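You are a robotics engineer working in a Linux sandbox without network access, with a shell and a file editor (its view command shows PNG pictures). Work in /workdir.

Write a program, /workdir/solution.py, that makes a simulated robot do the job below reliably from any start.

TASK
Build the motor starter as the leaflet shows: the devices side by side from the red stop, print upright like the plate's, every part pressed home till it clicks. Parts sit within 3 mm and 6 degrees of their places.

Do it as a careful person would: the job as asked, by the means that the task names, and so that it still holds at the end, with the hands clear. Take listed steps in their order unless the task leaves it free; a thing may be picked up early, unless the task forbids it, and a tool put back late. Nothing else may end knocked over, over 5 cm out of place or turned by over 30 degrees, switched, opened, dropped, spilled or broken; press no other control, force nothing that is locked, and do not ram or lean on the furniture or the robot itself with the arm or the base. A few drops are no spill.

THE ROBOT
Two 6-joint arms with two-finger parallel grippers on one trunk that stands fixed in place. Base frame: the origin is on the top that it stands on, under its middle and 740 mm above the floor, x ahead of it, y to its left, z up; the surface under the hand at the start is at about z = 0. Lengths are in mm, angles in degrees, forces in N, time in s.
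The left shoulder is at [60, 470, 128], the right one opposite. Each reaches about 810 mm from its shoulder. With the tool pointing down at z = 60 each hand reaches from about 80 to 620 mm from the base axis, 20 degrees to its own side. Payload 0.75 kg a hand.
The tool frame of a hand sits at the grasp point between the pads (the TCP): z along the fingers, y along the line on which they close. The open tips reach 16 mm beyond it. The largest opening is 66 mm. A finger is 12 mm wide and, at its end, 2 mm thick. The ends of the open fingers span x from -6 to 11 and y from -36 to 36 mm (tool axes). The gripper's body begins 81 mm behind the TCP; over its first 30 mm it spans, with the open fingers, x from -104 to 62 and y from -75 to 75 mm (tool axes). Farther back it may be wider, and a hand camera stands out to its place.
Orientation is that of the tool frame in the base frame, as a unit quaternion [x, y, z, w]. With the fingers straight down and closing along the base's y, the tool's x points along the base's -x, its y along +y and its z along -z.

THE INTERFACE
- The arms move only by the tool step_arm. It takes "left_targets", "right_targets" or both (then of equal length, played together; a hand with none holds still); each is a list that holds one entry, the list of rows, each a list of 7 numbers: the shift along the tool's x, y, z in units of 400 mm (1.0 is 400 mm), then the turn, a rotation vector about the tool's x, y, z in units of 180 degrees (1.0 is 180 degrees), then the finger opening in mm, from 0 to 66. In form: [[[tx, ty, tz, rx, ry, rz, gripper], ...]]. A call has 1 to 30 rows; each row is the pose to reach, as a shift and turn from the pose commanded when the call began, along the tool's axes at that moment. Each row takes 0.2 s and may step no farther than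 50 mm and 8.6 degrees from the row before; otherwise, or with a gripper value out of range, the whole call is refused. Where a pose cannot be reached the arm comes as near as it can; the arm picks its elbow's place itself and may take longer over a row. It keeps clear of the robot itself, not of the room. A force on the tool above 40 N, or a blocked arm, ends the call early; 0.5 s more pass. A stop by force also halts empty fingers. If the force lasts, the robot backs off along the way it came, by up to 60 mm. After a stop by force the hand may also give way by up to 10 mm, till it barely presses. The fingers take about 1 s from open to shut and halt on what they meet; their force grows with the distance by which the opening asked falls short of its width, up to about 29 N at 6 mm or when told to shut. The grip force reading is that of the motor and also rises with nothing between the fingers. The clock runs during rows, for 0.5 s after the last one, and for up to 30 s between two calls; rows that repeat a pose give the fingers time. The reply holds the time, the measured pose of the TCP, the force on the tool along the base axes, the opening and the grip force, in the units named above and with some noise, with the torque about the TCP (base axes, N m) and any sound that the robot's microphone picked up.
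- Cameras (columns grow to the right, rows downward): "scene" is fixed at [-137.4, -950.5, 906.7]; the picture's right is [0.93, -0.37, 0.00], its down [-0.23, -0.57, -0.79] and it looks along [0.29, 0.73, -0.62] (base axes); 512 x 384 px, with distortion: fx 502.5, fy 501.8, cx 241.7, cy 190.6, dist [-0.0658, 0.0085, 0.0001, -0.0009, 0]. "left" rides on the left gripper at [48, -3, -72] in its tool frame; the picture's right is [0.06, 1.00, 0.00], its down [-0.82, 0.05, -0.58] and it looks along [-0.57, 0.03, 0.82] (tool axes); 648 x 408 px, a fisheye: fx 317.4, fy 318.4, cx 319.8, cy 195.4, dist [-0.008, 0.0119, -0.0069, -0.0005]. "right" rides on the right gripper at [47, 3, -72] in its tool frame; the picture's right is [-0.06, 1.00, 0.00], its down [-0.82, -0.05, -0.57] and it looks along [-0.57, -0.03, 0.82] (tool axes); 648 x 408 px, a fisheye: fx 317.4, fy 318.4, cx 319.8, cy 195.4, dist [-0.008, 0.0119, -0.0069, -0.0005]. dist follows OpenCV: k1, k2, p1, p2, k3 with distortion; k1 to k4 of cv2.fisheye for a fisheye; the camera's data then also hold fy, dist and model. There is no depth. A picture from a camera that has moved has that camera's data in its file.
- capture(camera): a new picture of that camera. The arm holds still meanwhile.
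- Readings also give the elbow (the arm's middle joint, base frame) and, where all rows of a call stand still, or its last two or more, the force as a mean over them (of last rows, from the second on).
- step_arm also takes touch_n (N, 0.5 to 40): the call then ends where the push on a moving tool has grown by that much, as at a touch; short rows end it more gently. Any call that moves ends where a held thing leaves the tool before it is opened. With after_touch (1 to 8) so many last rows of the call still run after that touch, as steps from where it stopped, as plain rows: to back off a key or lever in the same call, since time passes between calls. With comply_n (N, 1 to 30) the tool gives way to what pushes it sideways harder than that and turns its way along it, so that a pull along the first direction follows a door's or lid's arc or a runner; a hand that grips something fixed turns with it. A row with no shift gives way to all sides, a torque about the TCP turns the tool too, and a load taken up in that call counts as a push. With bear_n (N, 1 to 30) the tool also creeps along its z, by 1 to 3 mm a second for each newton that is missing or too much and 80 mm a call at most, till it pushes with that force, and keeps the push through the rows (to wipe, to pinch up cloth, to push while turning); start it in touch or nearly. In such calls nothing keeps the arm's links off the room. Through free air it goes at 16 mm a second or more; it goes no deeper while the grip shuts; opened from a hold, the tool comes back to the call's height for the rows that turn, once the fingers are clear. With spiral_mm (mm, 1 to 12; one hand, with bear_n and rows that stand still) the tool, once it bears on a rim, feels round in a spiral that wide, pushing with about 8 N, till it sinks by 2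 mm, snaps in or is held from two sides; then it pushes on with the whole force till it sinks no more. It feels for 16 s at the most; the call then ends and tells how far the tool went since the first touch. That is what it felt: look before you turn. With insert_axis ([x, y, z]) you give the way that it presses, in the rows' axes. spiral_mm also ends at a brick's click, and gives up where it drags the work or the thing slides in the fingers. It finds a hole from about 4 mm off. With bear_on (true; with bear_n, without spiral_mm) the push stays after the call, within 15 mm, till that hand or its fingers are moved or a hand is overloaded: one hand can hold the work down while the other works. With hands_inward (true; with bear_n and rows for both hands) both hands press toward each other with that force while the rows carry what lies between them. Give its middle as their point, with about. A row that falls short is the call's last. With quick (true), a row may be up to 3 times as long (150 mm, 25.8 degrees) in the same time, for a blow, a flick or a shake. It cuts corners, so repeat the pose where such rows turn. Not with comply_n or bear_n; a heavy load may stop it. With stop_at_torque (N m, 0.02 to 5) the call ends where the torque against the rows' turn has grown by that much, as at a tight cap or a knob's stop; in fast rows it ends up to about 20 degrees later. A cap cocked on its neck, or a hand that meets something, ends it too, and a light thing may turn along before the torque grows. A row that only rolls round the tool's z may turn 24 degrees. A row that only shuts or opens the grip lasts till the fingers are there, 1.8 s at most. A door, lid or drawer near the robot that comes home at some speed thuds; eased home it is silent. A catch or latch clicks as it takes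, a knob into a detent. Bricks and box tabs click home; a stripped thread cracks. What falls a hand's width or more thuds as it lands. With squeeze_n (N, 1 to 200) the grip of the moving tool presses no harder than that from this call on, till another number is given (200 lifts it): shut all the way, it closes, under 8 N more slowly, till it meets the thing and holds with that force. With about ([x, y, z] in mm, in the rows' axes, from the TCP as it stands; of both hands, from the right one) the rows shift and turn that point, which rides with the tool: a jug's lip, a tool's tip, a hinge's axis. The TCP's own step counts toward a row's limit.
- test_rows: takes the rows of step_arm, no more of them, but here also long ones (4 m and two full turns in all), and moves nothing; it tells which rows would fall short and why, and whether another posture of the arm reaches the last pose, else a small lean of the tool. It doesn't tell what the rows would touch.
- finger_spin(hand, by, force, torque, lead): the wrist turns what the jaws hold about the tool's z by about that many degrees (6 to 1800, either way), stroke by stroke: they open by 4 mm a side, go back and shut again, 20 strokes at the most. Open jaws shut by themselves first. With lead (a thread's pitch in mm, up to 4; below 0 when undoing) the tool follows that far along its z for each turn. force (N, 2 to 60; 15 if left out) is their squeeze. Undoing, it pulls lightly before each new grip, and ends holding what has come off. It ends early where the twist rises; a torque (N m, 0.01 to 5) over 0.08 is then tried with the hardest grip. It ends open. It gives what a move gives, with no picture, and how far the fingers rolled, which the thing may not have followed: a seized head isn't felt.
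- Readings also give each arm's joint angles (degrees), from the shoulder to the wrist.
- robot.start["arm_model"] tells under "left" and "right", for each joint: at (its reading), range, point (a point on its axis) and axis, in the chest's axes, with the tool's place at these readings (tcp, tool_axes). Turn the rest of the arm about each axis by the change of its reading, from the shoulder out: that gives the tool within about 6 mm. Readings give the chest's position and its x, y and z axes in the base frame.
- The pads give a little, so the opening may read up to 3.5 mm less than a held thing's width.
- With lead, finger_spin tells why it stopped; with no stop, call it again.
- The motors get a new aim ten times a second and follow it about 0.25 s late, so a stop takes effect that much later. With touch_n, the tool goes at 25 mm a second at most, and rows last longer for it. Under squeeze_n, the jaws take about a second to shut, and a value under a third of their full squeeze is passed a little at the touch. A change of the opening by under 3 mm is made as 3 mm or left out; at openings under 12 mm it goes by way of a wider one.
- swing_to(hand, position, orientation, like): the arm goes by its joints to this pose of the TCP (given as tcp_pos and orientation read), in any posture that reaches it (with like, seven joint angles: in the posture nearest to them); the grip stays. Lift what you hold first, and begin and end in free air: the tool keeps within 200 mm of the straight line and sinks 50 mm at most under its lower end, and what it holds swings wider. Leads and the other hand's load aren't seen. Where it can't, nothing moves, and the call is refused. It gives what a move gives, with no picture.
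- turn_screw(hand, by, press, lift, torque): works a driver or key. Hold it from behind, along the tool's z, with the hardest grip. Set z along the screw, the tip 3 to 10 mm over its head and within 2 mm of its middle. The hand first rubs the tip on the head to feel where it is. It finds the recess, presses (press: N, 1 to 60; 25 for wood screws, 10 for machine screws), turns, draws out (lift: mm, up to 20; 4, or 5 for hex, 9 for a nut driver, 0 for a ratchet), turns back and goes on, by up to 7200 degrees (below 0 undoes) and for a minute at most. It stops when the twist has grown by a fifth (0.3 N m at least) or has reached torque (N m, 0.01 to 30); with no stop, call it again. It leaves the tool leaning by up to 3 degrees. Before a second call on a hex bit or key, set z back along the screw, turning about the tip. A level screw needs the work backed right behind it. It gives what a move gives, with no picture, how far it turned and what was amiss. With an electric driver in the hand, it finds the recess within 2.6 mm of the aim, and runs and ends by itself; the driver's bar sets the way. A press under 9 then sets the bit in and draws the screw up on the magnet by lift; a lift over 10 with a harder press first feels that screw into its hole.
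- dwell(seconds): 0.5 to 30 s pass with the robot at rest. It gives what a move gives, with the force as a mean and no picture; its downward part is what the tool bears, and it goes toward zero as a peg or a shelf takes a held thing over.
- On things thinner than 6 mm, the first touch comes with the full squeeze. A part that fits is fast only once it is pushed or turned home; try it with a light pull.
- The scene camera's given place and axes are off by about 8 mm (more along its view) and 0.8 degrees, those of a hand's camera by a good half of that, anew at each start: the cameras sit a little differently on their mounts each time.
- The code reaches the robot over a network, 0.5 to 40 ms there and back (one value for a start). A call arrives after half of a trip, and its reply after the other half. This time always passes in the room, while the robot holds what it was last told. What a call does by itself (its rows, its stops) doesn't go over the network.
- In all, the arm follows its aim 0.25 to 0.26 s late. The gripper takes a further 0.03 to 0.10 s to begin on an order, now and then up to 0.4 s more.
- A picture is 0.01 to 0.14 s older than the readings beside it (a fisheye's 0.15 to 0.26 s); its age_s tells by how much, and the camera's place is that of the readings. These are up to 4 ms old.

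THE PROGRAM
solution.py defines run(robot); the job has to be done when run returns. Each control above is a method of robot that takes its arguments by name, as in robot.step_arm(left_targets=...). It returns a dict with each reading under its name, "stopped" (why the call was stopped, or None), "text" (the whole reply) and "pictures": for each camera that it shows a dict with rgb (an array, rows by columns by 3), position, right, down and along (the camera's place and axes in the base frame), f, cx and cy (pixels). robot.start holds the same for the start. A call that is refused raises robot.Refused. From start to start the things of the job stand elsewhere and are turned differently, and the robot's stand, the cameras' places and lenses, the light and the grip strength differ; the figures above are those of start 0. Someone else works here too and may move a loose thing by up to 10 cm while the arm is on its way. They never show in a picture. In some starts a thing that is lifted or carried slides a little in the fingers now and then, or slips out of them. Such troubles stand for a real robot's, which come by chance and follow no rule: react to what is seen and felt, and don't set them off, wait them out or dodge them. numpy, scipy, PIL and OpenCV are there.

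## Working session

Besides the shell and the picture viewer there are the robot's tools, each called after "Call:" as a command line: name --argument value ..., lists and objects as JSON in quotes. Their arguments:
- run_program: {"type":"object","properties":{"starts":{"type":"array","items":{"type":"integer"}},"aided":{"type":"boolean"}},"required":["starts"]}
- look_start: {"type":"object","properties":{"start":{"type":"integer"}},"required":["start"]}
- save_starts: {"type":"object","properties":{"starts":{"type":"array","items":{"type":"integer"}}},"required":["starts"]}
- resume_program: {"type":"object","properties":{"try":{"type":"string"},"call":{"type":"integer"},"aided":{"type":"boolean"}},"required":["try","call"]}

Start 0 reads:
t: 0.0
left_tcp_pos: [296.9, 194.2, 276.0]
left_orientation: [0.001, 1.0, 0.008, -0.007]
left_force: [-0.5, -0.1, -0.2]
left_ft_torque: [0.01, -0.01, -0.02]
left_finger_gap: 65.9
left_gripper_force: 0.2
left_joint angles: [49.3, 2.4, 0.0, 77.9, 0.0, 100.9, 49.2]
left_elbow: [107.2, 415.1, 425.2]
right_tcp_pos: [349.3, -36.4, 214.0]
right_orientation: [-0.005, 1.0, -0.01, -0.007]
right_force: [-0.6, 0.1, -0.9]
right_ft_torque: [-0.02, -0.03, -0.02]
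right_finger_gap: 65.9
right_gripper_force: 0.1
right_joint angles: [56.2, 41.4, 0.0, 29.1, 0.1, 110.9, 55.8]
right_elbow: [194.8, -268.1, 314.1]
chest position: [-0.0, -0.0, 128.0]
chest axes: [[1.0, 0.0, 0.0], [0.0, 1.0, 0.0], [0.0, 0.0, 1.0]]
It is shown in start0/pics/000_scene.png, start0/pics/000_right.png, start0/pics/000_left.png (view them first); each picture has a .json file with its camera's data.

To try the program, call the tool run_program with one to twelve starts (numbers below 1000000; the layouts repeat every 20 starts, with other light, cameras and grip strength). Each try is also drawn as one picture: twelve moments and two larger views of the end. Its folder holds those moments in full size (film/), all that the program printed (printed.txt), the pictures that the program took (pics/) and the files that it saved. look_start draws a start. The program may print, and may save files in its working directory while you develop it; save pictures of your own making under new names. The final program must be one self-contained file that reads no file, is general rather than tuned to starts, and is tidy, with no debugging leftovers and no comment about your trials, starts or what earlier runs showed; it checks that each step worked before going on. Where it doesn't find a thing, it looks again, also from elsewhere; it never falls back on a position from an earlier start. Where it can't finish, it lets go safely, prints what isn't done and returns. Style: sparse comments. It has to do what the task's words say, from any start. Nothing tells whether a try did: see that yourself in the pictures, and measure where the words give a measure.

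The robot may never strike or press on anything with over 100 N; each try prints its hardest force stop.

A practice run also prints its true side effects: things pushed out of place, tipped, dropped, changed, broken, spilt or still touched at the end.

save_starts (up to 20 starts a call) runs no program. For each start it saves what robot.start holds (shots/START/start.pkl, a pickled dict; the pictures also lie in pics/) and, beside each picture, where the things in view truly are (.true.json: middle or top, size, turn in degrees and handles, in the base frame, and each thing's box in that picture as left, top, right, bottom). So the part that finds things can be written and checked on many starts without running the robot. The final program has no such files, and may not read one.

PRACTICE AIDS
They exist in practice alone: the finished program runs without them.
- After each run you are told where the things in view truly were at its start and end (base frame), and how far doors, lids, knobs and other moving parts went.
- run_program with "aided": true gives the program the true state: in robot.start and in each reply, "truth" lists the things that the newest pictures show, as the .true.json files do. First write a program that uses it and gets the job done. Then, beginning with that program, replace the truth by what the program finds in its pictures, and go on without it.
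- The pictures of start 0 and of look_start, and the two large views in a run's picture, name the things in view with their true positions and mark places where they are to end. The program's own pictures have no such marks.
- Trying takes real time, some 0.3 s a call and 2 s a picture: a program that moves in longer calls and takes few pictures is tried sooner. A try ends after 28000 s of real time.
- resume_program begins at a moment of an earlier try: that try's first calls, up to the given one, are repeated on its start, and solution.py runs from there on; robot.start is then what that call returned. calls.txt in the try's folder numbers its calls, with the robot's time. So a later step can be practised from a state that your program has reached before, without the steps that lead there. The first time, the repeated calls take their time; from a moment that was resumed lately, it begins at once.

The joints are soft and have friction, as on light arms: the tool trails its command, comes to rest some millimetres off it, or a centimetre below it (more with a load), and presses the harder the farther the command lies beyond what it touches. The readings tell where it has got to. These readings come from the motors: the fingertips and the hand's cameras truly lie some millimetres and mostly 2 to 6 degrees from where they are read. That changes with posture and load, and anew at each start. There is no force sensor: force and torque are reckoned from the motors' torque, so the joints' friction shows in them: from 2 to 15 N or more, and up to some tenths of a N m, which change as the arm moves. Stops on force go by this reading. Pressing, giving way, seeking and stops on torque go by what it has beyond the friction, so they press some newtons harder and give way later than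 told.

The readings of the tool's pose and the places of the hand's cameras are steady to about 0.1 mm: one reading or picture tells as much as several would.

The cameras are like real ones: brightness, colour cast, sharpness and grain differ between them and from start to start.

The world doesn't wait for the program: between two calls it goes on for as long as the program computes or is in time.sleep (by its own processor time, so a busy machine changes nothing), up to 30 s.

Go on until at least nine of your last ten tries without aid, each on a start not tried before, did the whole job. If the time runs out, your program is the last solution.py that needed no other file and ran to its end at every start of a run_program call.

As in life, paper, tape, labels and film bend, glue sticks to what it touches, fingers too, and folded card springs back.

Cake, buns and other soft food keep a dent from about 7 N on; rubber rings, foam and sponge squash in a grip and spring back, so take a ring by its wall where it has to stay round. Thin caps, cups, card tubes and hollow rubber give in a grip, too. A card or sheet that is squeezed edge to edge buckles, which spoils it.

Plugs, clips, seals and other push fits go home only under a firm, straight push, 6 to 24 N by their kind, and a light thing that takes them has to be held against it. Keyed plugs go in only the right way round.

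```bash
cd /workdir; ls -laR . | head -50; cat start0/pics/*.json
```

```text
.:
total 16
drwxr-xr-x  4 agent agent 4096 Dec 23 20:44 .
drwxr-xr-x 22 root  root  4096 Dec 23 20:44 ..
drwxr-xr-x  2 agent agent 4096 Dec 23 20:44 pics
drwxr-xr-x  3 agent agent 4096 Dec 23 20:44 start0

./pics:
total 8
drwxr-xr-x 2 agent agent 4096 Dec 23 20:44 .
drwxr-xr-x 4 agent agent 4096 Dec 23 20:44 ..

./start0:
total 12
drwxr-xr-x 3 agent agent 4096 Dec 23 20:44 .
drwxr-xr-x 4 agent agent 4096 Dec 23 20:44 ..
drwxr-xr-x 2 agent agent 4096 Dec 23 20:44 pics

./start0/pics:
total 1080
drwxr-xr-x 2 agent agent   4096 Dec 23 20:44 .
drwxr-xr-x 3 agent agent   4096 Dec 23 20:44 ..
-rw-r--r-- 1 agent agent    270 Jan  1  1970 000_left.json
-rw-r--r-- 1 agent agent 432980 Jan  1  1970 000_left.png
-rw-r--r-- 1 agent agent    272 Jan  1  1970 000_right.json
-rw-r--r-- 1 agent agent 352990 Jan  1  1970 000_right.png
-rw-r--r-- 1 agent agent    276 Jan  1  1970 000_scene.json
-rw-r--r-- 1 agent agent 291495 Jan  1  1970 000_scene.png
{"position": [250.1, 189.1, 348.7], "right": [-0.0582, 0.9981, 0.018], "down": [0.8235, 0.0379, 0.566], "along": [0.5643, 0.0478, -0.8242], "f": 317.4, "cx": 319.8, "cy": 195.4, "fy": 318.4, "dist": [-0.008, 0.0119, -0.0069, -0.0005], "model": "fisheye", "age_s": 0.218}{"position": [304.1, -32.2, 286.4], "right": [0.0505, 0.9986, -0.018], "down": [0.8246, -0.0315, 0.5648], "along": [0.5635, -0.0435, -0.825], "f": 317.4, "cx": 319.8, "cy": 195.4, "fy": 318.4, "dist": [-0.008, 0.0119, -0.0069, -0.0005], "model": "fisheye", "age_s": 0.179}{"position": [-137.4, -950.5, 906.7], "right": [0.9291, -0.3697, 0.0], "down": [-0.2285, -0.5743, -0.7861], "along": [0.2906, 0.7304, -0.6181], "f": 502.5, "cx": 241.7, "cy": 190.6, "fy": 501.8, "dist": [-0.0658, 0.0085, 0.0001, -0.0009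, 0], "model": "radial", "age_s": 0.037}
```

View /workdir/start0/pics/000_scene.png

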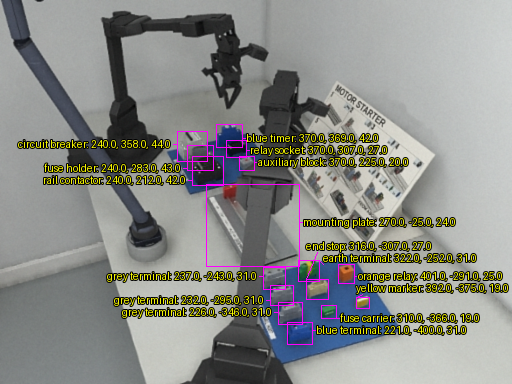

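View /workdir/start0/pics/000_right.png

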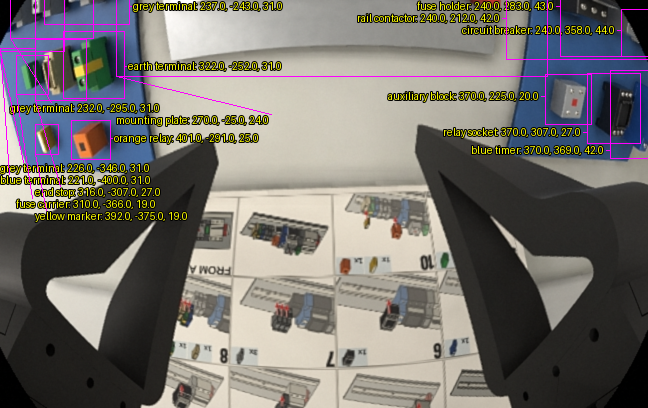

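View /workdir/start0/pics/000_left.png

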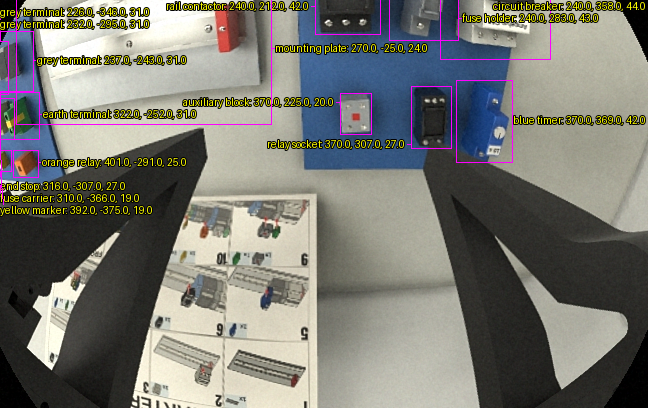

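Call:
save_starts --starts '[0,1,2,3,4,5,6,7,8,9,10,11,12,13,14,15,16,17,18,19]'

```text
shots/0: start.pkl, pics/000_scene.true.json, pics/000_right.true.json, pics/000_left.true.json
shots/1: start.pkl, pics/000_scene.true.json, pics/000_right.true.json, pics/000_left.true.json
shots/2: start.pkl, pics/000_scene.true.json, pics/000_right.true.json, pics/000_left.true.json
shots/3: start.pkl, pics/000_scene.true.json, pics/000_right.true.json, pics/000_left.true.json
shots/4: start.pkl, pics/000_scene.true.json, pics/000_right.true.json, pics/000_left.true.json
shots/5: start.pkl, pics/000_scene.true.json, pics/000_right.true.json, pics/000_left.true.json
shots/6: start.pkl, pics/000_scene.true.json, pics/000_right.true.json, pics/000_left.true.json
shots/7: start.pkl, pics/000_scene.true.json, pics/000_right.true.json, pics/000_left.true.json
shots/8: start.pkl, pics/000_scene.true.json, pics/000_right.true.json, pics/000_left.true.json
shots/9: start.pkl, pics/000_scene.true.json, pics/000_right.true.json, pics/000_left.true.json
shots/10: start.pkl, pics/000_scene.true.json, pics/000_right.true.json, pics/000_left.true.json
shots/11: start.pkl, pics/000_scene.true.json, pics/000_right.true.json, pics/000_left.true.json
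shots/12: start.pkl, pics/000_scene.true.json, pics/000_right.true.json, pics/000_left.true.json
shots/13: start.pkl, pics/000_scene.true.json, pics/000_right.true.json, pics/000_left.true.json
shots/14: start.pkl, pics/000_scene.true.json, pics/000_right.true.json, pics/000_left.true.json
shots/15: start.pkl, pics/000_scene.true.json, pics/000_right.true.json, pics/000_left.true.json
shots/16: start.pkl, pics/000_scene.true.json, pics/000_right.true.json, pics/000_left.true.json
shots/17: start.pkl, pics/000_scene.true.json, pics/000_right.true.json, pics/000_left.true.json
shots/18: start.pkl, pics/000_scene.true.json, pics/000_right.true.json, pics/000_left.true.json
shots/19: start.pkl, pics/000_scene.true.json, pics/000_right.true.json, pics/000_left.true.json
```

```bash
cd /workdir; ls -R shots | head -30; ls pics | head; nproc; free -g; python3 -c "import cv2, numpy, scipy, sys; print(cv2.__version__, numpy.__version__, scipy.__version__, sys.version)"; pip list 2>/dev/null
```

```text
shots:
0
1
10
11
12
13
14
15
16
17
18
19
2
3
4
5
6
7
8
9

shots/0:
pics
start.pkl

shots/0/pics:
000_left.json
000_left.png
000_left.true.json
2
               total        used        free      shared  buff/cache   available
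Mem:               3           0           3           0           0           3
Swap:              0           0           0
4.12.0 2.3.5 1.16.1 3.13.15 (main, Aug  5 2026, 12:25:43) [GCC 15.3.0]
```

```bash
cd /workdir; cat shots/0/pics/000_scene.true.json; echo; cat shots/0/pics/000_right.true.json | head -c 1500; python3 -c "
import pickle
d=pickle.load(open('shots/0/start.pkl','rb'))
for k,v in d.items():
    if k=='pictures':
        for c,p in v.items():
            print(c,{a:(b if a!='rgb' else b.shape) for a,b in p.items()})
    else: print(k,':',v)
"
```

```text
{"time_s": 0.0, "things": [{"name": "circuit breaker", "centre": [240.0, 358.0, 44.0], "size": [52.0, 80.0, 73.0], "yaw": -87.0, "tilt": 0, "foot_top_z": [8.0, 81.0], "box": [177, 131, 207, 161]}, {"name": "fuse holder", "centre": [240.0, 283.0, 43.0], "size": [18.0, 80.0, 70.0], "yaw": -94.0, "tilt": 0, "foot_top_z": [8.0, 78.0], "box": [187, 145, 213, 170]}, {"name": "rail contactor", "centre": [240.0, 212.0, 42.0], "size": [45.0, 80.0, 68.0], "yaw": -88.0, "tilt": 0, "foot_top_z": [8.0, 77.0], "box": [192, 156, 223, 185]}, {"name": "blue timer", "centre": [370.0, 369.0, 42.0], "size": [18.0, 80.0, 67.0], "yaw": -92.0, "tilt": 0, "foot_top_z": [8.0, 75.0], "box": [216, 124, 242, 147]}, {"name": "relay socket", "centre": [370.0, 307.0, 27.0], "size": [28.0, 58.0, 38.0], "yaw": -85.0, "tilt": 0, "foot_top_z": [8.0, 46.0], "box": [226, 140, 246, 157]}, {"name": "grey terminal", "centre": [237.0, -243.0, 31.0], "size": [12.0, 50.0, 46.0], "yaw": -93.0, "tilt": 0, "foot_top_z": [8.0, 55.0], "box": [263, 267, 285, 289]}, {"name": "grey terminal", "centre": [232.0, -295.0, 31.0], "size": [12.0, 50.0, 46.0], "yaw": -100.0, "tilt": 0, "foot_top_z": [8.0, 55.0], "box": [270, 285, 293, 305]}, {"name": "grey terminal",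 "centre": [226.0, -346.0, 31.0], "size": [12.0, 50.0, 46.0], "yaw": -94.0, "tilt": 0, "foot_top_z": [8.0, 55.0], "box": [278, 302, 302, 324]}, {"name": "blue terminal", "centre": [221.0, -400.0, 31.0], "size": [12.0, 50.0, 46.0], "yaw": -98.0, "tilt": 0, "foot_top_z": [8.0, 55.0], "box": [287, 322, 312, 344]}, {"name": "earth terminal", "centre": [322.0, -252.0, 31.0], "size": [12.0, 50.0, 46.0], "yaw": -91.0, "tilt": 0, "foot_top_z": [8.0, 55.0], "box": [298, 260, 319, 281]}, {"name": "end stop", "centre": [316.0, -307.0, 27.0], "size": [14.0, 46.0, 38.0], "yaw": -93.0, "tilt": 0, "foot_top_z": [8.0, 46.0], "box": [306, 279, 328, 299]}, {"name": "fuse carrier", "centre": [310.0, -366.0, 19.0], "size": [12.0, 30.0, 22.0], "yaw": -92.0, "tilt": 0, "foot_top_z": [8.0, 30.0], "box": [321, 305, 336, 318]}, {"name": "auxiliary block", "centre": [370.0, 225.0, 20.0], "size": [30.0, 36.0, 24.0], "yaw": -86.0, "tilt": 0, "foot_top_z": [8.0, 32.0], "box": [239, 156, 254, 170]}, {"name": "orange relay", "centre": [401.0, -291.0, 25.0], "size": [21.0, 28.0, 34.0], "yaw": -92.0, "tilt": 0, "foot_top_z": [8.0, 42.0], "box": [338, 264, 354, 283]}, {"name": "yellow marker", "centre": [392.0, -375.0, 19.0], "size": [8.0, 28.0, 22.0], "yaw": -92.0, "tilt": 0, "foot_top_z": [8.0, 30.0], "box": [356, 297, 369, 308]}, {"name": "mounting plate", "centre": [270.0, -25.0, 24.0], "size": [300.0, 136.0, 48.0], "yaw": -90.0, "tilt": 0, "foot_top_z": [0.0, 48.0], "box": [206, 184, 299, 266]}]}
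{"time_s": 0.0, "things": [{"name": "circuit breaker", "centre": [240.0, 358.0, 44.0], "size": [52.0, 80.0, 73.0], "yaw": -87.0, "tilt": 0, "foot_top_z": [8.0, 81.0], "box": [621, 9, 659, 56]}, {"name": "fuse holder", "centre": [240.0, 283.0, 43.0], "size": [18.0, 80.0, 70.0], "yaw": -94.0, "tilt": 0, "foot_top_z": [8.0, 78.0], "box": [560, -74, 659, 56]}, {"name": "rail contactor", "centre": [240.0, 212.0, 42.0], "size": [45.0, 80.0, 68.0], "yaw": -88.0, "tilt": 0, "foot_top_z": [8.0, 77.0], "box": [506, -102, 659, 59]}, {"name": "blue timer", "centre": [370.0, 369.0, 42.0], "size": [18.0, 80.0, 67.0], "yaw": -92.0, "tilt": 0, "foot_top_z": [8.0, 75.0], "box": [610, 70, 676, 158]}, {"name": "relay socket", "centre": [370.0, 307.0, 27.0], "size": [28.0, 58.0, 38.0], "yaw": -85.0, "tilt": 0, "foot_top_z": [8.0, 46.0], "box": [587, 73, 640, 143]}, {"name": "grey terminal", "centre": [237.0, -243.0, 31.0], "size": [12.0, 50.0, 46.0], "yaw": -93.0, "tilt": 0, "foot_top_z": [8.0, 55.0], "box": [44, -64, 129, 24]}, {"name": "grey terminal", "centre": [232.0, -295.0, 31.0], "size": [12.0, 50.0, 46.0], "yaw": -100.0, "tilt": 0, "foot_top_z": [8.0, 55.0], "box": [10, -53, 93, 38]}, {"name": "grey terminal", "centre": [226.0, -346.0, 31.0], "size": [12.0, 50.0, 46.0], "yaw": -94.0, "tilt": 0, "foot_top_z": [8.0, 55.0], "box": [-17, -44, 64, 51]}, {"name": "blue terminal", "centre": [221.0, -400.0, 31.0], "size": [12.0, 50.0, 46.0], "yaw": -98.0, "tilt": 0, "foot_top_z": [8.0, 55.0], "bstopped : None
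text : t: 0.0
left_tcp_pos: [296.9, 194.2, 276.0]
left_orientation: [0.001, 1.0, 0.008, -0.007]
left_force: [-0.5, -0.1, -0.2]
left_ft_torque: [0.01, -0.01, -0.02]
left_finger_gap: 65.9
left_gripper_force: 0.2
left_joint angles: [49.3, 2.4, 0.0, 77.9, 0.0, 100.9, 49.2]
left_elbow: [107.2, 415.1, 425.2]
right_tcp_pos: [349.3, -36.4, 214.0]
right_orientation: [-0.005, 1.0, -0.01, -0.007]
right_force: [-0.6, 0.1, -0.9]
right_ft_torque: [-0.02, -0.03, -0.02]
right_finger_gap: 65.9
right_gripper_force: 0.1
right_joint angles: [56.2, 41.4, 0.0, 29.1, 0.1, 110.9, 55.8]
right_elbow: [194.8, -268.1, 314.1]
chest position: [-0.0, -0.0, 128.0]
chest axes: [[1.0, 0.0, 0.0], [0.0, 1.0, 0.0], [0.0, 0.0, 1.0]]
t : 0.0
left_tcp_pos : [296.9, 194.2, 276.0]
left_orientation : [0.001, 1.0, 0.008, -0.007]
left_force : [-0.5, -0.1, -0.2]
left_ft_torque : [0.01, -0.01, -0.02]
left_finger_gap : 65.9
left_gripper_force : 0.2
left_joint angles : [49.3, 2.4, 0.0, 77.9, 0.0, 100.9, 49.2]
left_elbow : [107.2, 415.1, 425.2]
right_tcp_pos : [349.3, -36.4, 214.0]
right_orientation : [-0.005, 1.0, -0.01, -0.007]
right_force : [-0.6, 0.1, -0.9]
right_ft_torque : [-0.02, -0.03, -0.02]
right_finger_gap : 65.9
right_gripper_force : 0.1
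right_joint angles : [56.2, 41.4, 0.0, 29.1, 0.1, 110.9, 55.8]
right_elbow : [194.8, -268.1, 314.1]
chest position : [-0.0, -0.0, 128.0]
chest axes : [[1.0, 0.0, 0.0], [0.0, 1.0, 0.0], [0.0, 0.0, 1.0]]
scene {'position': array([-137.4, -950.5,  906.7]), 'right': array([ 0.9291, -0.3697,  0.    ]), 'down': array([-0.2285, -0.5743, -0.7861]), 'along': array([ 0.2906,  0.7304, -0.6181]), 'f': 502.5, 'cx': 241.7, 'cy': 190.6, 'fy': 501.8, 'dist': array([-0.0658,  0.0085,  0.0001, -0.0009,  0.    ]), 'model': 'radial', 'age_s': 0.037, 'rgb': (384, 512, 3)}
right {'position': array([304.1, -32.2, 286.4]), 'right': array([ 0.0505,  0.9986, -0.018 ]), 'down': array([ 0.8246, -0.0315,  0.5648]), 'along': array([ 0.5635, -0.0435, -0.825 ]), 'f': 317.4, 'cx': 319.8, 'cy': 195.4, 'fy': 318.4, 'dist': array([-0.008 ,  0.0119, -0.0069, -0.0005]), 'model': 'fisheye', 'age_s': 0.179, 'rgb': (408, 648, 3)}
left {'position': array([250.1, 189.1, 348.7]), 'right': array([-0.0582,  0.9981,  0.018 ]), 'down': array([0.8235, 0.0379, 0.566 ]), 'along': array([ 0.5643,  0.0478, -0.8242]), 'f': 317.4, 'cx': 319.8, 'cy': 195.4, 'fy': 318.4, 'dist': array([-0.008 ,  0.0119, -0.0069, -0.0005]), 'model': 'fisheye', 'age_s': 0.218, 'rgb': (408, 648, 3)}
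arm_model : {'left': {'at': [49.35, 2.39, 0.0, 77.95, 0.01, 100.89, 49.17], 'range': [[-175.0, 175.0], [-104.0, 70.0], [0.0, 0.0], [2.0, 178.0], [-175.0, 175.0], [-105.0, 126.0], [-175.0, 175.0]], 'point': [[60.0, 470.0, -48.0], [60.0, 470.0, 0.0], [60.0, 470.0, 0.0], [106.9, 415.4, 297.3], [235.3, 265.8, 330.9], [299.6, 191.0, 347.7], [298.1, 192.7, 243.0]], 'axis': [[0.0, 0.0, -1.0], [0.7587, 0.6515, 0.0], [0.0, 0.0, 0.0], [0.7587, 0.6515, 0.0], [-0.6422, 0.7479, -0.168], [0.7587, 0.6515, -0.0002], [0.014, -0.0161, 0.9998]], 'slides': [False, False, False, False, False, False, False], 'tcp': [296.8, 194.2, 148.0], 'tool_axes': [[-0.9999, 0.0022, 0.0133], [0.0024, 0.9999, 0.0161], [-0.0132, 0.0161, -0.9998]]}, 'right': {'at': [56.24, 41.43, 0.0, 29.08, 0.14, 110.86, 55.76], 'range': [[-175.0, 175.0], [-104.0, 70.0], [0.0, 0.0], [2.0, 178.0], [-175.0, 175.0], [-105.0, 126.0], [-175.0, 175.0]], 'point': [[60.0, -470.0, -48.0], [60.0, -470.0, 0.0], [60.0, -470.0, 0.0], [195.1, -267.8, 185.6], [299.9, -111.1, 252.3], [352.3, -32.7, 285.6], [350.7, -34.6, 180.9]], 'axis': [[0.0, 0.0, 1.0], [-0.8314, 0.5557, 0.0], [0.0, 0.0, 0.0], [-0.8314, 0.5557, 0.0], [0.5238, 0.7838, 0.3336], [-0.8319, 0.555, 0.0024], [-0.0152, -0.0185, -0.9997]], 'slides': [False, False, False, False, False, False, False], 'tcp': [349.3, -36.4, 86.0], 'tool_axes': [[-0.9999, -0.0083, 0.0146], [-0.0086, 0.9998, -0.0184], [-0.0144, -0.0185, -0.9997]]}}
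```

```bash
cd /workdir; mkdir -p tmp; python3 -c "
import cv2,numpy as np
ims=[cv2.imread(f'shots/{i}/pics/000_scene.png') for i in range(20)]
print([i.shape for i in ims])
cv2.imwrite('tmp/a.png',np.vstack([np.hstack(ims[r*4:r*4+4]) for r in range(3)]))
cv2.imwrite('tmp/b.png',cv2.resize(ims[0][70:380,130:450],None,fx=4,fy=4,interpolation=cv2.INTER_CUBIC))
"
```

```text
[(384, 512, 3), (384, 512, 3), (384, 512, 3), (384, 512, 3), (384, 512, 3), (384, 512, 3), (384, 512, 3), (384, 512, 3), (384, 512, 3), (384, 512, 3), (384, 512, 3), (384, 512, 3), (384, 512, 3), (384, 512, 3), (384, 512, 3), (384, 512, 3), (384, 512, 3), (384, 512, 3), (384, 512, 3), (384, 512, 3)]
```

View /workdir/tmp/a.png

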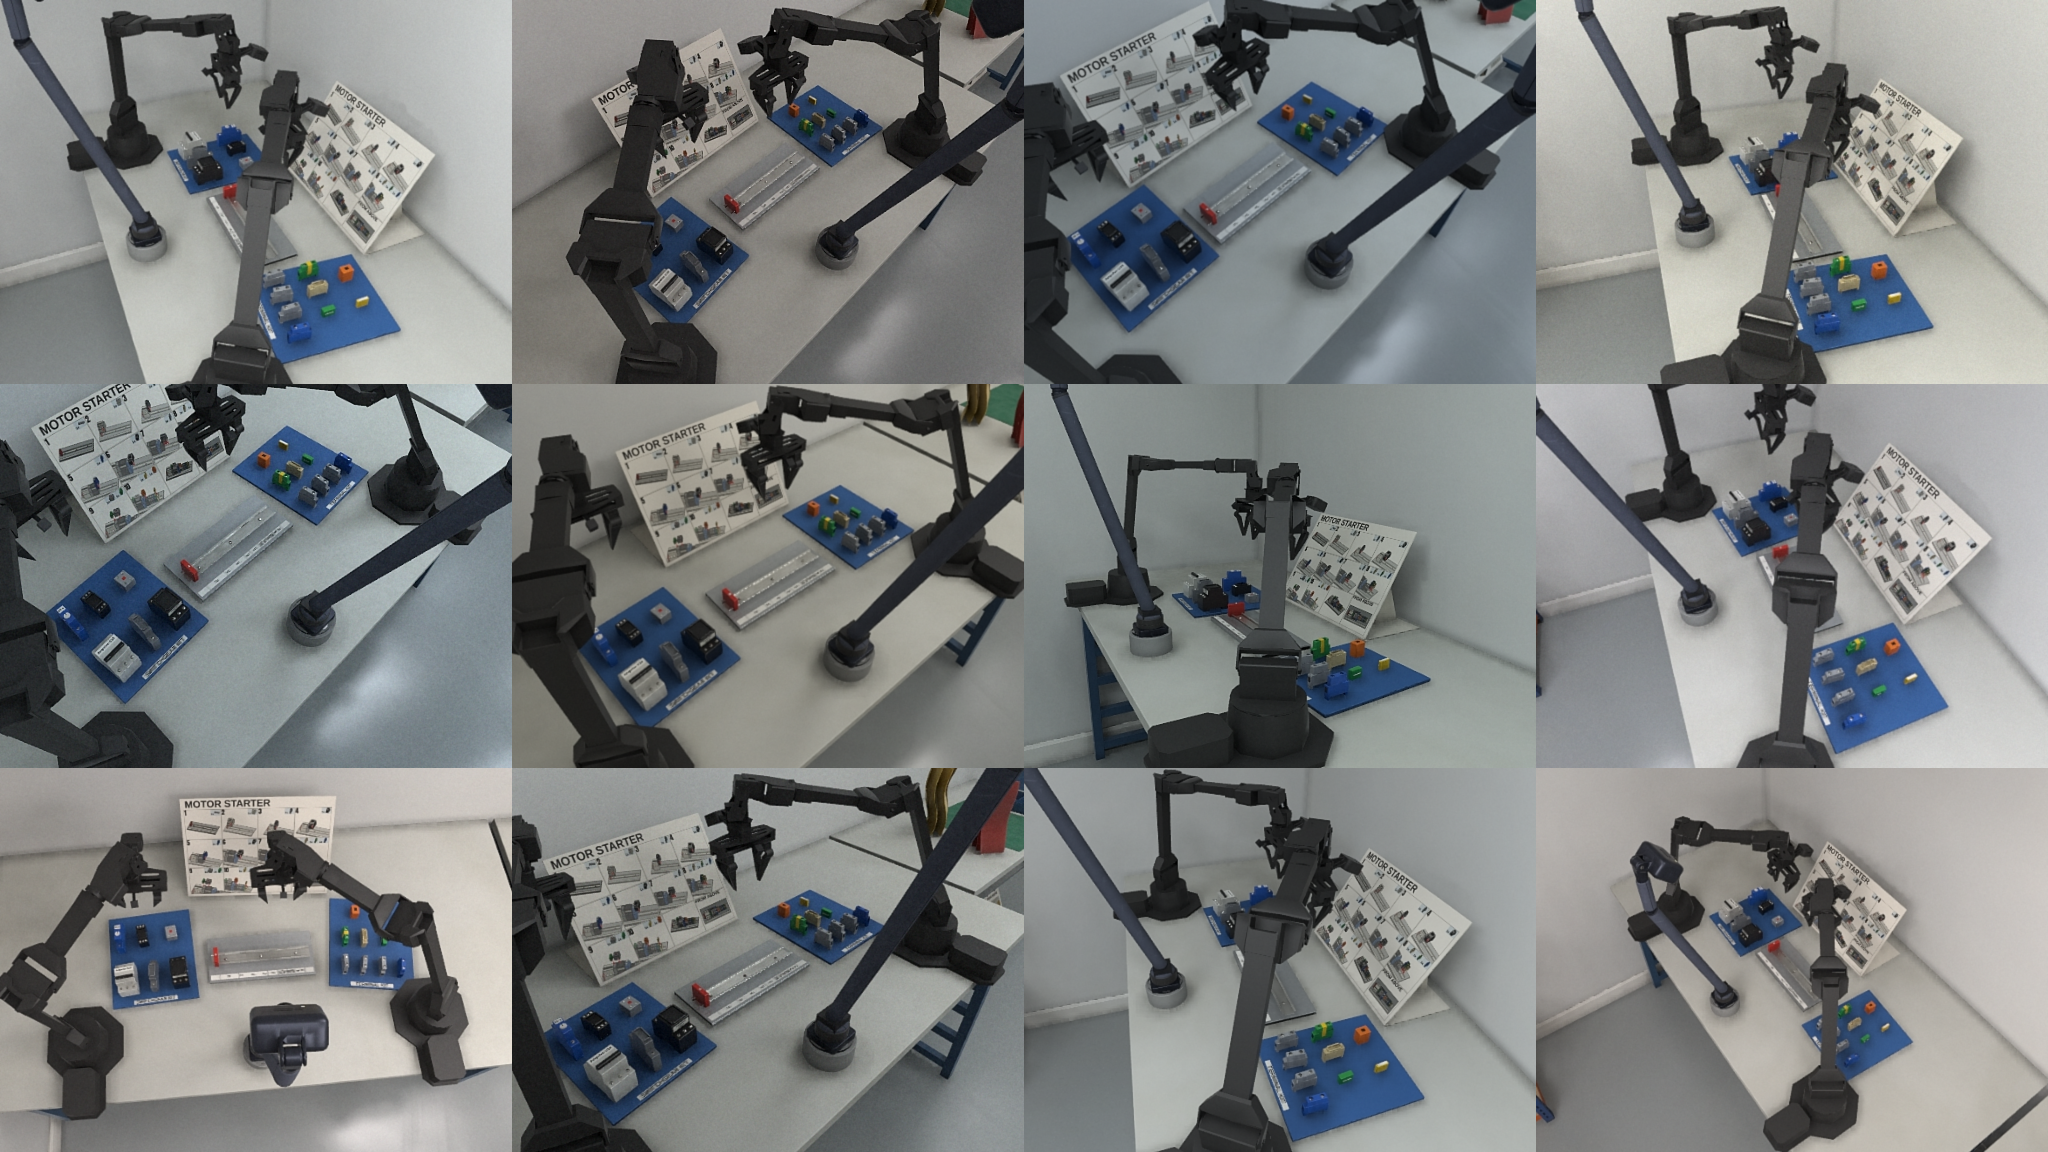

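View /workdir/tmp/b.png

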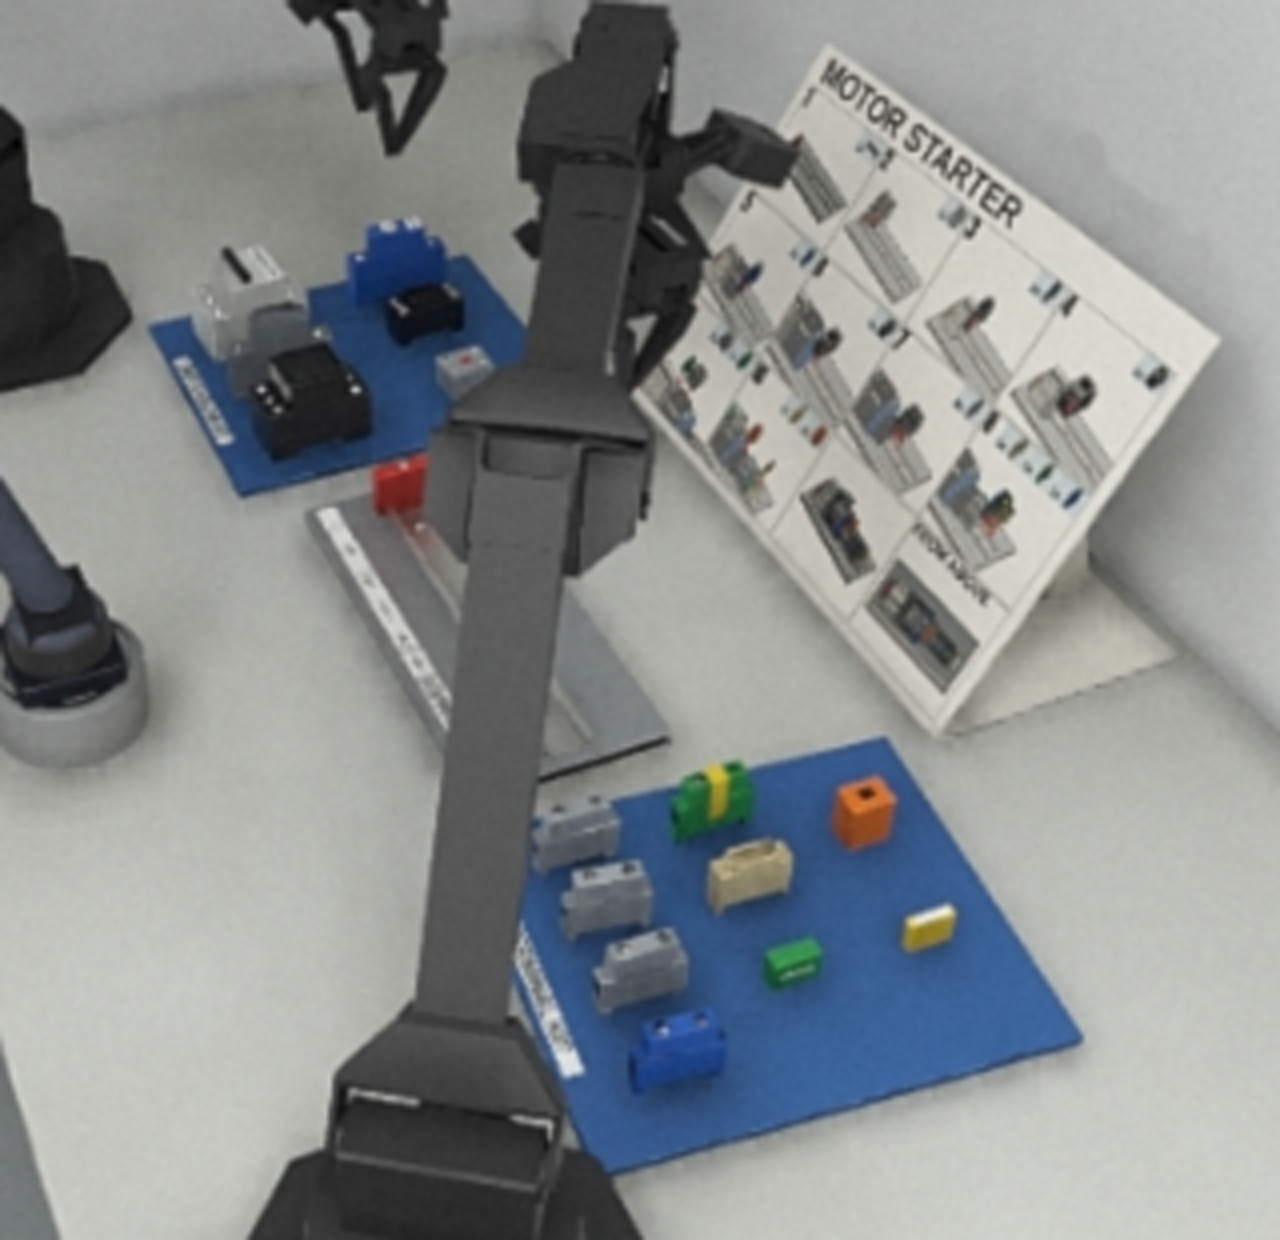

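```bash
cd /workdir; python3 -c "
import json,pickle
for i in range(20):
    d=json.load(open(f'shots/{i}/pics/000_scene.true.json'))
    s=pickle.load(open(f'shots/{i}/start.pkl','rb'))
    print(i, s['left_tcp_pos'],s['right_tcp_pos'], s['chest position'], s['pictures']['scene']['position'], s['arm_model']['left']['point'][1])
    print('   ',' '.join('%s(%d,%d,%d;%d)'%(''.join(w[:3] for w in t['name'].split()),*t['centre'],t['yaw']) for t in d['things']))
"
```

```text
0 [296.9, 194.2, 276.0] [349.3, -36.4, 214.0] [-0.0, -0.0, 128.0] [-137.4 -950.5  906.7] [60.0, 470.0, 0.0]
    cirbre(240,358,44;-87) fushol(240,283,43;-94) raicon(240,212,42;-88) blutim(370,369,42;-92) relsoc(370,307,27;-85) greter(237,-243,31;-93) greter(232,-295,31;-100) greter(226,-346,31;-94) bluter(221,-400,31;-98) earter(322,-252,31;-91) endsto(316,-307,27;-93) fuscar(310,-366,19;-92) auxblo(370,225,20;-86) orarel(401,-291,25;-92) yelmar(392,-375,19;-92) moupla(270,-25,24;-90)
1 [296.5, 194.2, 307.9] [279.9, -68.2, 265.2] [0.2, 0.1, 128.1] [-193.6  445.8  851.6] [60.0, 470.0, 0.0]
    cirbre(188,358,44;-80) fushol(197,284,43;-87) raicon(205,213,42;-81) blutim(316,385,42;-85) relsoc(323,324,27;-78) greter(240,-246,31;-89) greter(238,-298,31;-96) greter(235,-350,31;-90) bluter(233,-404,31;-94) earter(325,-250,31;-87) endsto(322,-305,27;-89) fuscar(320,-365,19;-88) auxblo(333,242,20;-79) orarel(406,-283,25;-88) yelmar(403,-368,19;-88) moupla(270,-25,24;-90)
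2 [378.6, 293.6, 216.2] [340.8, -82.7, 214.2] [0.1, 0.0, 127.9] [-202.1  383.9  836.6] [60.0, 470.0, 0.0]
    cirbre(253,336,44;-86) fushol(254,261,43;-93) raicon(255,190,42;-87) blutim(383,349,42;-91) relsoc(384,287,27;-84) greter(208,-249,31;-85) greter(210,-301,31;-92) greter(212,-353,31;-86) bluter(214,-407,31;-90) earter(293,-245,31;-83) endsto(295,-300,27;-85) fuscar(297,-360,19;-84) auxblo(385,205,20;-85) orarel(377,-272,25;-84) yelmar(380,-357,19;-84) swikitboa(322,267,4;-89)
3 [283.8, 212.3, 291.0] [349.1, -37.5, 214.1] [0.0, -0.1, 128.2] [  -88.8 -1031.6   802.8] [60.0, 470.0, 0.0]
    cirbre(243,337,44;-83) fushol(248,262,43;-90) raicon(253,191,42;-84) blutim(372,357,42;-88) relsoc(376,295,27;-81) greter(213,-244,31;-90) greter(210,-296,31;-97) greter(208,-347,31;-91) bluter(205,-401,31;-95) earter(298,-248,31;-88) endsto(295,-303,27;-90) fuscar(292,-363,19;-89) auxblo(382,213,20;-82) orarel(379,-282,25;-89) yelmar(375,-367,19;-89) moupla(270,-25,24;-90)
4 [372.9, 314.6, 254.2] [346.5, -59.7, 213.9] [0.1, -0.1, 128.2] [-171.8  388.6  875.4] [60.0, 470.0, 0.0]
    cirbre(218,341,44;-83) fushol(223,266,43;-90) raicon(228,195,42;-84) blutim(347,361,42;-88) relsoc(351,300,27;-81) greter(224,-253,31;-83) greter(228,-305,31;-90) greter(232,-357,31;-84) bluter(236,-410,31;-88) earter(309,-247,31;-81) endsto(313,-302,27;-83) fuscar(318,-361,19;-82) auxblo(357,218,20;-82) orarel(394,-271,25;-82) yelmar(400,-355,19;-82) moupla(270,-25,24;-90)
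5 [375.8, 325.8, 242.0] [341.4, -85.0, 214.5] [0.2, -0.1, 128.0] [-277.3  464.6  780.2] [60.0, 470.0, 0.0]
    cirbre(200,363,44;-83) fushol(206,289,43;-90) raicon(212,218,42;-84) blutim(329,385,42;-88) relsoc(334,324,27;-81) greter(230,-255,31;-87) greter(230,-307,31;-94) greter(230,-359,31;-88) bluter(230,-413,31;-92) earter(315,-255,31;-85) endsto(315,-310,27;-87) fuscar(315,-370,19;-86) auxblo(340,242,20;-82) orarel(398,-285,25;-86) yelmar(398,-370,19;-86) moupla(270,-25,24;-90)
6 [386.9, 253.0, 216.3] [349.0, -38.9, 213.4] [0.1, -0.1, 127.9] [ -283.5 -1107.5   459.6] [60.0, 470.0, 0.0]
    cirbre(250,349,44;-90) fushol(246,274,43;-97) raicon(243,204,42;-91) blutim(381,355,42;-95) relsoc(378,293,27;-88) greter(230,-253,31;-83) greter(233,-305,31;-90) greter(237,-357,31;-84) bluter(240,-410,31;-88) earter(314,-247,31;-81) endsto(318,-302,27;-83) fuscar(322,-362,19;-82) auxblo(373,211,20;-89) orarel(399,-271,25;-82) yelmar(405,-356,19;-82) moupla(270,-25,24;-90)
7 [275.9, 222.5, 311.1] [286.5, -28.8, 241.0] [0.1, -0.0, 128.0] [ -14.3 -610.   815.8] [60.0, 470.0, 0.0]
    cirbre(210,345,44;-80) fushol(219,270,43;-87) raicon(228,200,42;-81) blutim(337,373,42;-85) relsoc(345,311,27;-78) greter(240,-255,31;-88) greter(239,-307,31;-95) greter(238,-359,31;-89) bluter(238,-413,31;-93) earter(325,-257,31;-86) endsto(324,-312,27;-88) fuscar(323,-372,19;-87) auxblo(356,230,20;-79) orarel(407,-288,25;-87) yelmar(406,-373,19;-87) moupla(270,-25,24;-90)
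8 [321.1, 268.8, 282.9] [344.5, -71.6, 214.1] [-0.1, 0.0, 128.1] [-276.9   67.5 1337.7] [60.0, 470.0, 0.0]
    cirbre(225,350,44;-84) fushol(229,275,43;-91) raicon(233,204,42;-85) blutim(354,369,42;-89) relsoc(358,307,27;-82) greter(218,-256,31;-96) greter(210,-308,31;-103) greter(201,-359,31;-97) bluter(193,-412,31;-101) earter(302,-270,31;-94) endsto(293,-324,27;-96) fuscar(284,-384,19;-95) auxblo(362,225,20;-83) orarel(379,-313,25;-95) yelmar(366,-397,19;-95) moupla(270,-25,24;-90)
9 [410.0, 330.1, 216.2] [339.6, -89.8, 214.8] [-0.1, 0.1, 128.0] [-319.6  498.2  676.9] [60.0, 470.0, 0.0]
    cirbre(211,346,44;-82) fushol(217,272,43;-89) raicon(223,201,42;-83) blutim(340,369,42;-87) relsoc(345,307,27;-80) greter(230,-255,31;-87) greter(230,-307,31;-94) greter(230,-359,31;-88) bluter(230,-413,31;-92) earter(315,-255,31;-85) endsto(315,-310,27;-87) fuscar(315,-370,19;-86) auxblo(351,225,20;-81) orarel(398,-285,25;-86) yelmar(398,-370,19;-86) moupla(270,-25,24;-90)
10 [361.7, 208.9, 215.7] [346.4, -60.0, 213.6] [-0.1, 0.0, 128.1] [  27.6 -745.5  660. ] [60.0, 470.0, 0.0]
    cirbre(237,359,44;-84) fushol(242,284,43;-91) raicon(246,213,42;-85) blutim(366,379,42;-89) relsoc(370,317,27;-82) greter(230,-255,31;-87) greter(230,-307,31;-94) greter(230,-359,31;-88) bluter(230,-413,31;-92) earter(315,-255,31;-85) endsto(315,-310,27;-87) fuscar(315,-370,19;-86) auxblo(375,235,20;-83) orarel(398,-285,25;-86) yelmar(398,-370,19;-86) moupla(270,-25,24;-90)
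11 [368.3, 196.9, 216.2] [348.1, -46.6, 214.0] [-0.2, -0.0, 128.2] [-389.4 -858.2 1461.3] [60.0, 470.0, 0.0]
    cirbre(228,336,44;-88) fushol(226,261,43;-95) raicon(225,190,42;-89) blutim(358,345,42;-93) relsoc(357,283,27;-86) greter(223,-257,31;-91) greter(220,-309,31;-98) greter(216,-360,31;-92) bluter(212,-414,31;-96) earter(308,-263,31;-89) endsto(304,-317,27;-91) fuscar(300,-377,19;-90) auxblo(355,201,20;-87) orarel(389,-298,25;-90) yelmar(383,-383,19;-90) moupla(270,-25,24;-90)
12 [313.6, 277.7, 285.0] [345.8, -58.0, 214.2] [0.2, -0.1, 128.1] [ -46.9 -792.1 1114.1] [60.0, 470.0, 0.0]
    cirbre(224,362,44;-82) fushol(230,287,43;-89) raicon(236,216,42;-83) blutim(353,384,42;-87) relsoc(358,322,27;-80) greter(230,-245,31;-88) greter(229,-297,31;-95) greter(227,-349,31;-89) bluter(226,-403,31;-93) earter(315,-247,31;-86) endsto(314,-302,27;-88) fuscar(312,-362,19;-87) auxblo(364,241,20;-81) orarel(397,-279,25;-87) yelmar(395,-364,19;-87) moupla(270,-25,24;-90)
13 [277.9, 220.0, 302.0] [344.6, -66.6, 213.9] [-0.1, 0.1, 128.0] [-110.4   74.8 1007.4] [60.0, 470.0, 0.0]
    cirbre(214,363,44;-84) fushol(218,288,43;-91) raicon(222,217,42;-85) blutim(343,383,42;-89) relsoc(346,321,27;-82) greter(204,-249,31;-86) greter(205,-301,31;-93) greter(206,-353,31;-87) bluter(207,-407,31;-91) earter(289,-247,31;-84) endsto(290,-302,27;-86) fuscar(291,-362,19;-85) auxblo(351,239,20;-83) orarel(373,-276,25;-85) yelmar(374,-361,19;-85) moupla(270,-25,24;-90)
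14 [351.3, 226.9, 241.9] [345.9, -62.1, 213.9] [0.1, 0.0, 128.1] [ -704.7 -2174.6  1583.9] [60.0, 470.0, 0.0]
    cirbre(239,363,44;-83) fushol(245,289,43;-90) raicon(250,218,42;-84) blutim(368,385,42;-88) relsoc(372,323,27;-81) greter(228,-247,31;-92) greter(224,-299,31;-99) greter(219,-351,31;-93) bluter(214,-405,31;-97) earter(313,-255,31;-90) endsto(308,-309,27;-92) fuscar(303,-369,19;-91) auxblo(379,241,20;-82) orarel(393,-292,25;-91) yelmar(386,-376,19;-91) moupla(270,-25,24;-90)
15 [355.9, 218.8, 216.3] [336.1, -101.6, 214.6] [-0.1, -0.1, 128.1] [-273.7 -624.4 1148.7] [60.0, 470.0, 0.0]
    cirbre(222,335,44;-87) fushol(222,260,43;-94) raicon(223,189,42;-88) blutim(351,348,42;-92) relsoc(352,286,27;-85) greter(230,-244,31;-97) greter(221,-295,31;-104) greter(212,-346,31;-98) bluter(203,-399,31;-102) earter(313,-258,31;-95) endsto(304,-312,27;-97) fuscar(294,-371,19;-96) auxblo(352,204,20;-86) orarel(390,-301,25;-96) yelmar(376,-385,19;-96) swikitboa(290,265,4;-90)
16 [333.5, 252.2, 280.9] [344.6, -66.5, 214.1] [-0.0, 0.0, 128.0] [ -672.7 -1022.1  1127.3] [60.0, 470.0, 0.0]
    cirbre(204,346,44;-80) fushol(212,271,43;-87) raicon(220,201,42;-81) blutim(331,373,42;-85) relsoc(339,311,27;-78) greter(224,-242,31;-92) greter(220,-294,31;-99) greter(215,-345,31;-93) bluter(210,-399,31;-97) earter(309,-249,31;-90) endsto(304,-304,27;-92) fuscar(299,-364,19;-91) auxblo(348,230,20;-79) orarel(389,-286,25;-91) yelmar(381,-371,19;-91) moupla(270,-25,24;-90)
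17 [303.3, 287.8, 276.0] [346.1, -60.0, 214.2] [-0.1, 0.1, 128.1] [  82.4 -666.3  763.4] [60.0, 470.0, 0.0]
    cirbre(203,365,44;-80) fushol(211,290,43;-87) raicon(219,220,42;-81) blutim(331,392,42;-85) relsoc(338,330,27;-78) greter(211,-246,31;-87) greter(211,-298,31;-94) greter(211,-350,31;-88) bluter(210,-404,31;-92) earter(296,-246,31;-85) endsto(296,-301,27;-87) fuscar(295,-361,19;-86) auxblo(347,249,20;-79) orarel(379,-277,25;-86) yelmar(378,-362,19;-86) moupla(270,-25,24;-90)
18 [298.3, 190.7, 259.0] [346.3, -61.5, 213.6] [0.2, -0.1, 127.9] [-146.8  155.3 1351.6] [60.0, 470.0, 0.0]
    cirbre(254,360,44;-88) fushol(253,285,43;-95) raicon(252,214,42;-89) blutim(385,371,42;-93) relsoc(384,309,27;-86) greter(224,-247,31;-90) greter(221,-299,31;-97) greter(218,-351,31;-91) bluter(215,-405,31;-95) earter(308,-252,31;-88) endsto(305,-307,27;-90) fuscar(302,-367,19;-89) auxblo(383,227,20;-87) orarel(390,-287,25;-89) yelmar(385,-371,19;-89) moupla(270,-25,24;-90)
19 [367.4, 333.5, 286.5] [280.6, -62.4, 241.2] [0.0, -0.0, 128.0] [ -68.9 -887.9 1006.4] [60.0, 470.0, 0.0]
    cirbre(223,354,44;-81) fushol(231,279,43;-88) raicon(238,208,42;-82) blutim(351,379,42;-86) relsoc(357,318,27;-79) greter(191,-248,31;-84) greter(194,-300,31;-91) greter(197,-352,31;-85) bluter(201,-405,31;-89) earter(276,-243,31;-82) endsto(279,-297,27;-84) fuscar(283,-357,19;-83) auxblo(366,236,20;-80) orarel(361,-268,25;-83) yelmar(366,-352,19;-83) moupla(270,-25,24;-90)
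```

```bash
cd /workdir; cat > base.py <<'EOF'
import numpy as np, cv2, pickle, time
from scipy.spatial.transform import Rotation as Rot

DOWN = np.array([[-1.,0,0],[0,1,0],[0,0,-1]])
def Rz(d): return Rot.from_euler('z', d, degrees=True).as_matrix()
def Ry(d): return Rot.from_euler('y', d, degrees=True).as_matrix()
def Rx(d): return Rot.from_euler('x', d, degrees=True).as_matrix()

LOG=[]
class Arm:
    def __init__(s, robot, side):
        s.r=robot; s.side=side
        s.read(robot.start)
        s.cp=s.p.copy(); s.cR=s.R.copy(); s.g=66.
    def read(s, rep):
        s.rep=rep
        k=s.side
        if k+'_tcp_pos' not in rep: return
        s.p=np.array(rep[k+'_tcp_pos'],float); s.R=Rot.from_quat(rep[k+'_orientation']).as_matrix()
        s.f=np.array(rep[k+'_force']); s.gap=rep[k+'_finger_gap']; s.q=np.array(rep[k+'_joint angles'])
    def go(s,p,R=None,g=None,step=40,dstep=8,hold=0,**kw):
        R=s.cR if R is None else R; g=s.g if g is None else g
        p=np.array(p,float)
        while True:
            d=s.cR.T@(p-s.cp); rv=Rot.from_matrix(s.cR.T@R).as_rotvec(degrees=True)
            n=max(1,int(np.ceil(max(np.linalg.norm(d)/step,np.linalg.norm(rv)/dstep))))
            m=min(n,30-hold)
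            rows=[list(d*i/n/400)+list(rv*i/n/180)+[g] for i in range(1,m+1)]
            rows+= [rows[-1]]*hold
            rows=[[float(v) for v in r] for r in rows]
            rep=s.r.step_arm(**{s.side+'_targets':[rows]},**kw)
            s.cp=s.cp+s.cR@d*m/n; s.cR=s.cR@Rot.from_rotvec(rv*m/n,degrees=True).as_matrix(); s.g=g
            s.read(rep)
            LOG.append(('go',s.side,s.cp.copy(),s.cR.copy(),{k:v for k,v in rep.items() if k!='pictures'}))
            if rep['stopped'] or m==n: return rep
    def look(s,tag=''):
        rep=s.r.capture(camera=s.side)
        LOG.append(('look',s.side,s.cp.copy(),s.cR.copy(),rep,tag))
        return rep['pictures'][s.side]
def dump():
    pickle.dump(LOG,open('log.pkl','wb'))
EOF
cat > e1.py <<'EOF'
def run(robot):
    L=Arm(robot,'left'); R=Arm(robot,'right')
    print(robot.start.get('truth'))
    print(L.go([250,300,260],DOWN)['text'])
    for p,t in [([400,-25,250],-25),([440,-100,250],-30),([440,50,250],-30),([420,-100,150],-20),([420,50,150],-20),([420,-25,130],-20)]:
        rep=R.go(p,Ry(t)@DOWN,hold=2); print(rep['text']); print(rep.keys(), rep.get('pictures',{}).keys())
        R.look()
    rep=robot.capture(camera='scene'); print(rep['text'])
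    for p,t in [([270,-25,200],30),([270,50,100],30),([270,-100,100],30),([290,-300,200],30),([230,-320,100],30),([350,-320,100],30)]:
        rep=R.go(p,Ry(t)@DOWN,hold=2); print(rep['text'])
        R.look()
    for p,t in [([300,290,200],30),([240,290,120],30),([370,290,120],30)]:
        rep=L.go(p,Ry(t)@DOWN,hold=2); print(rep['text'])
        L.look()
    dump()
EOF
cat base.py e1.py > solution.py
```

```text
(no output)
```

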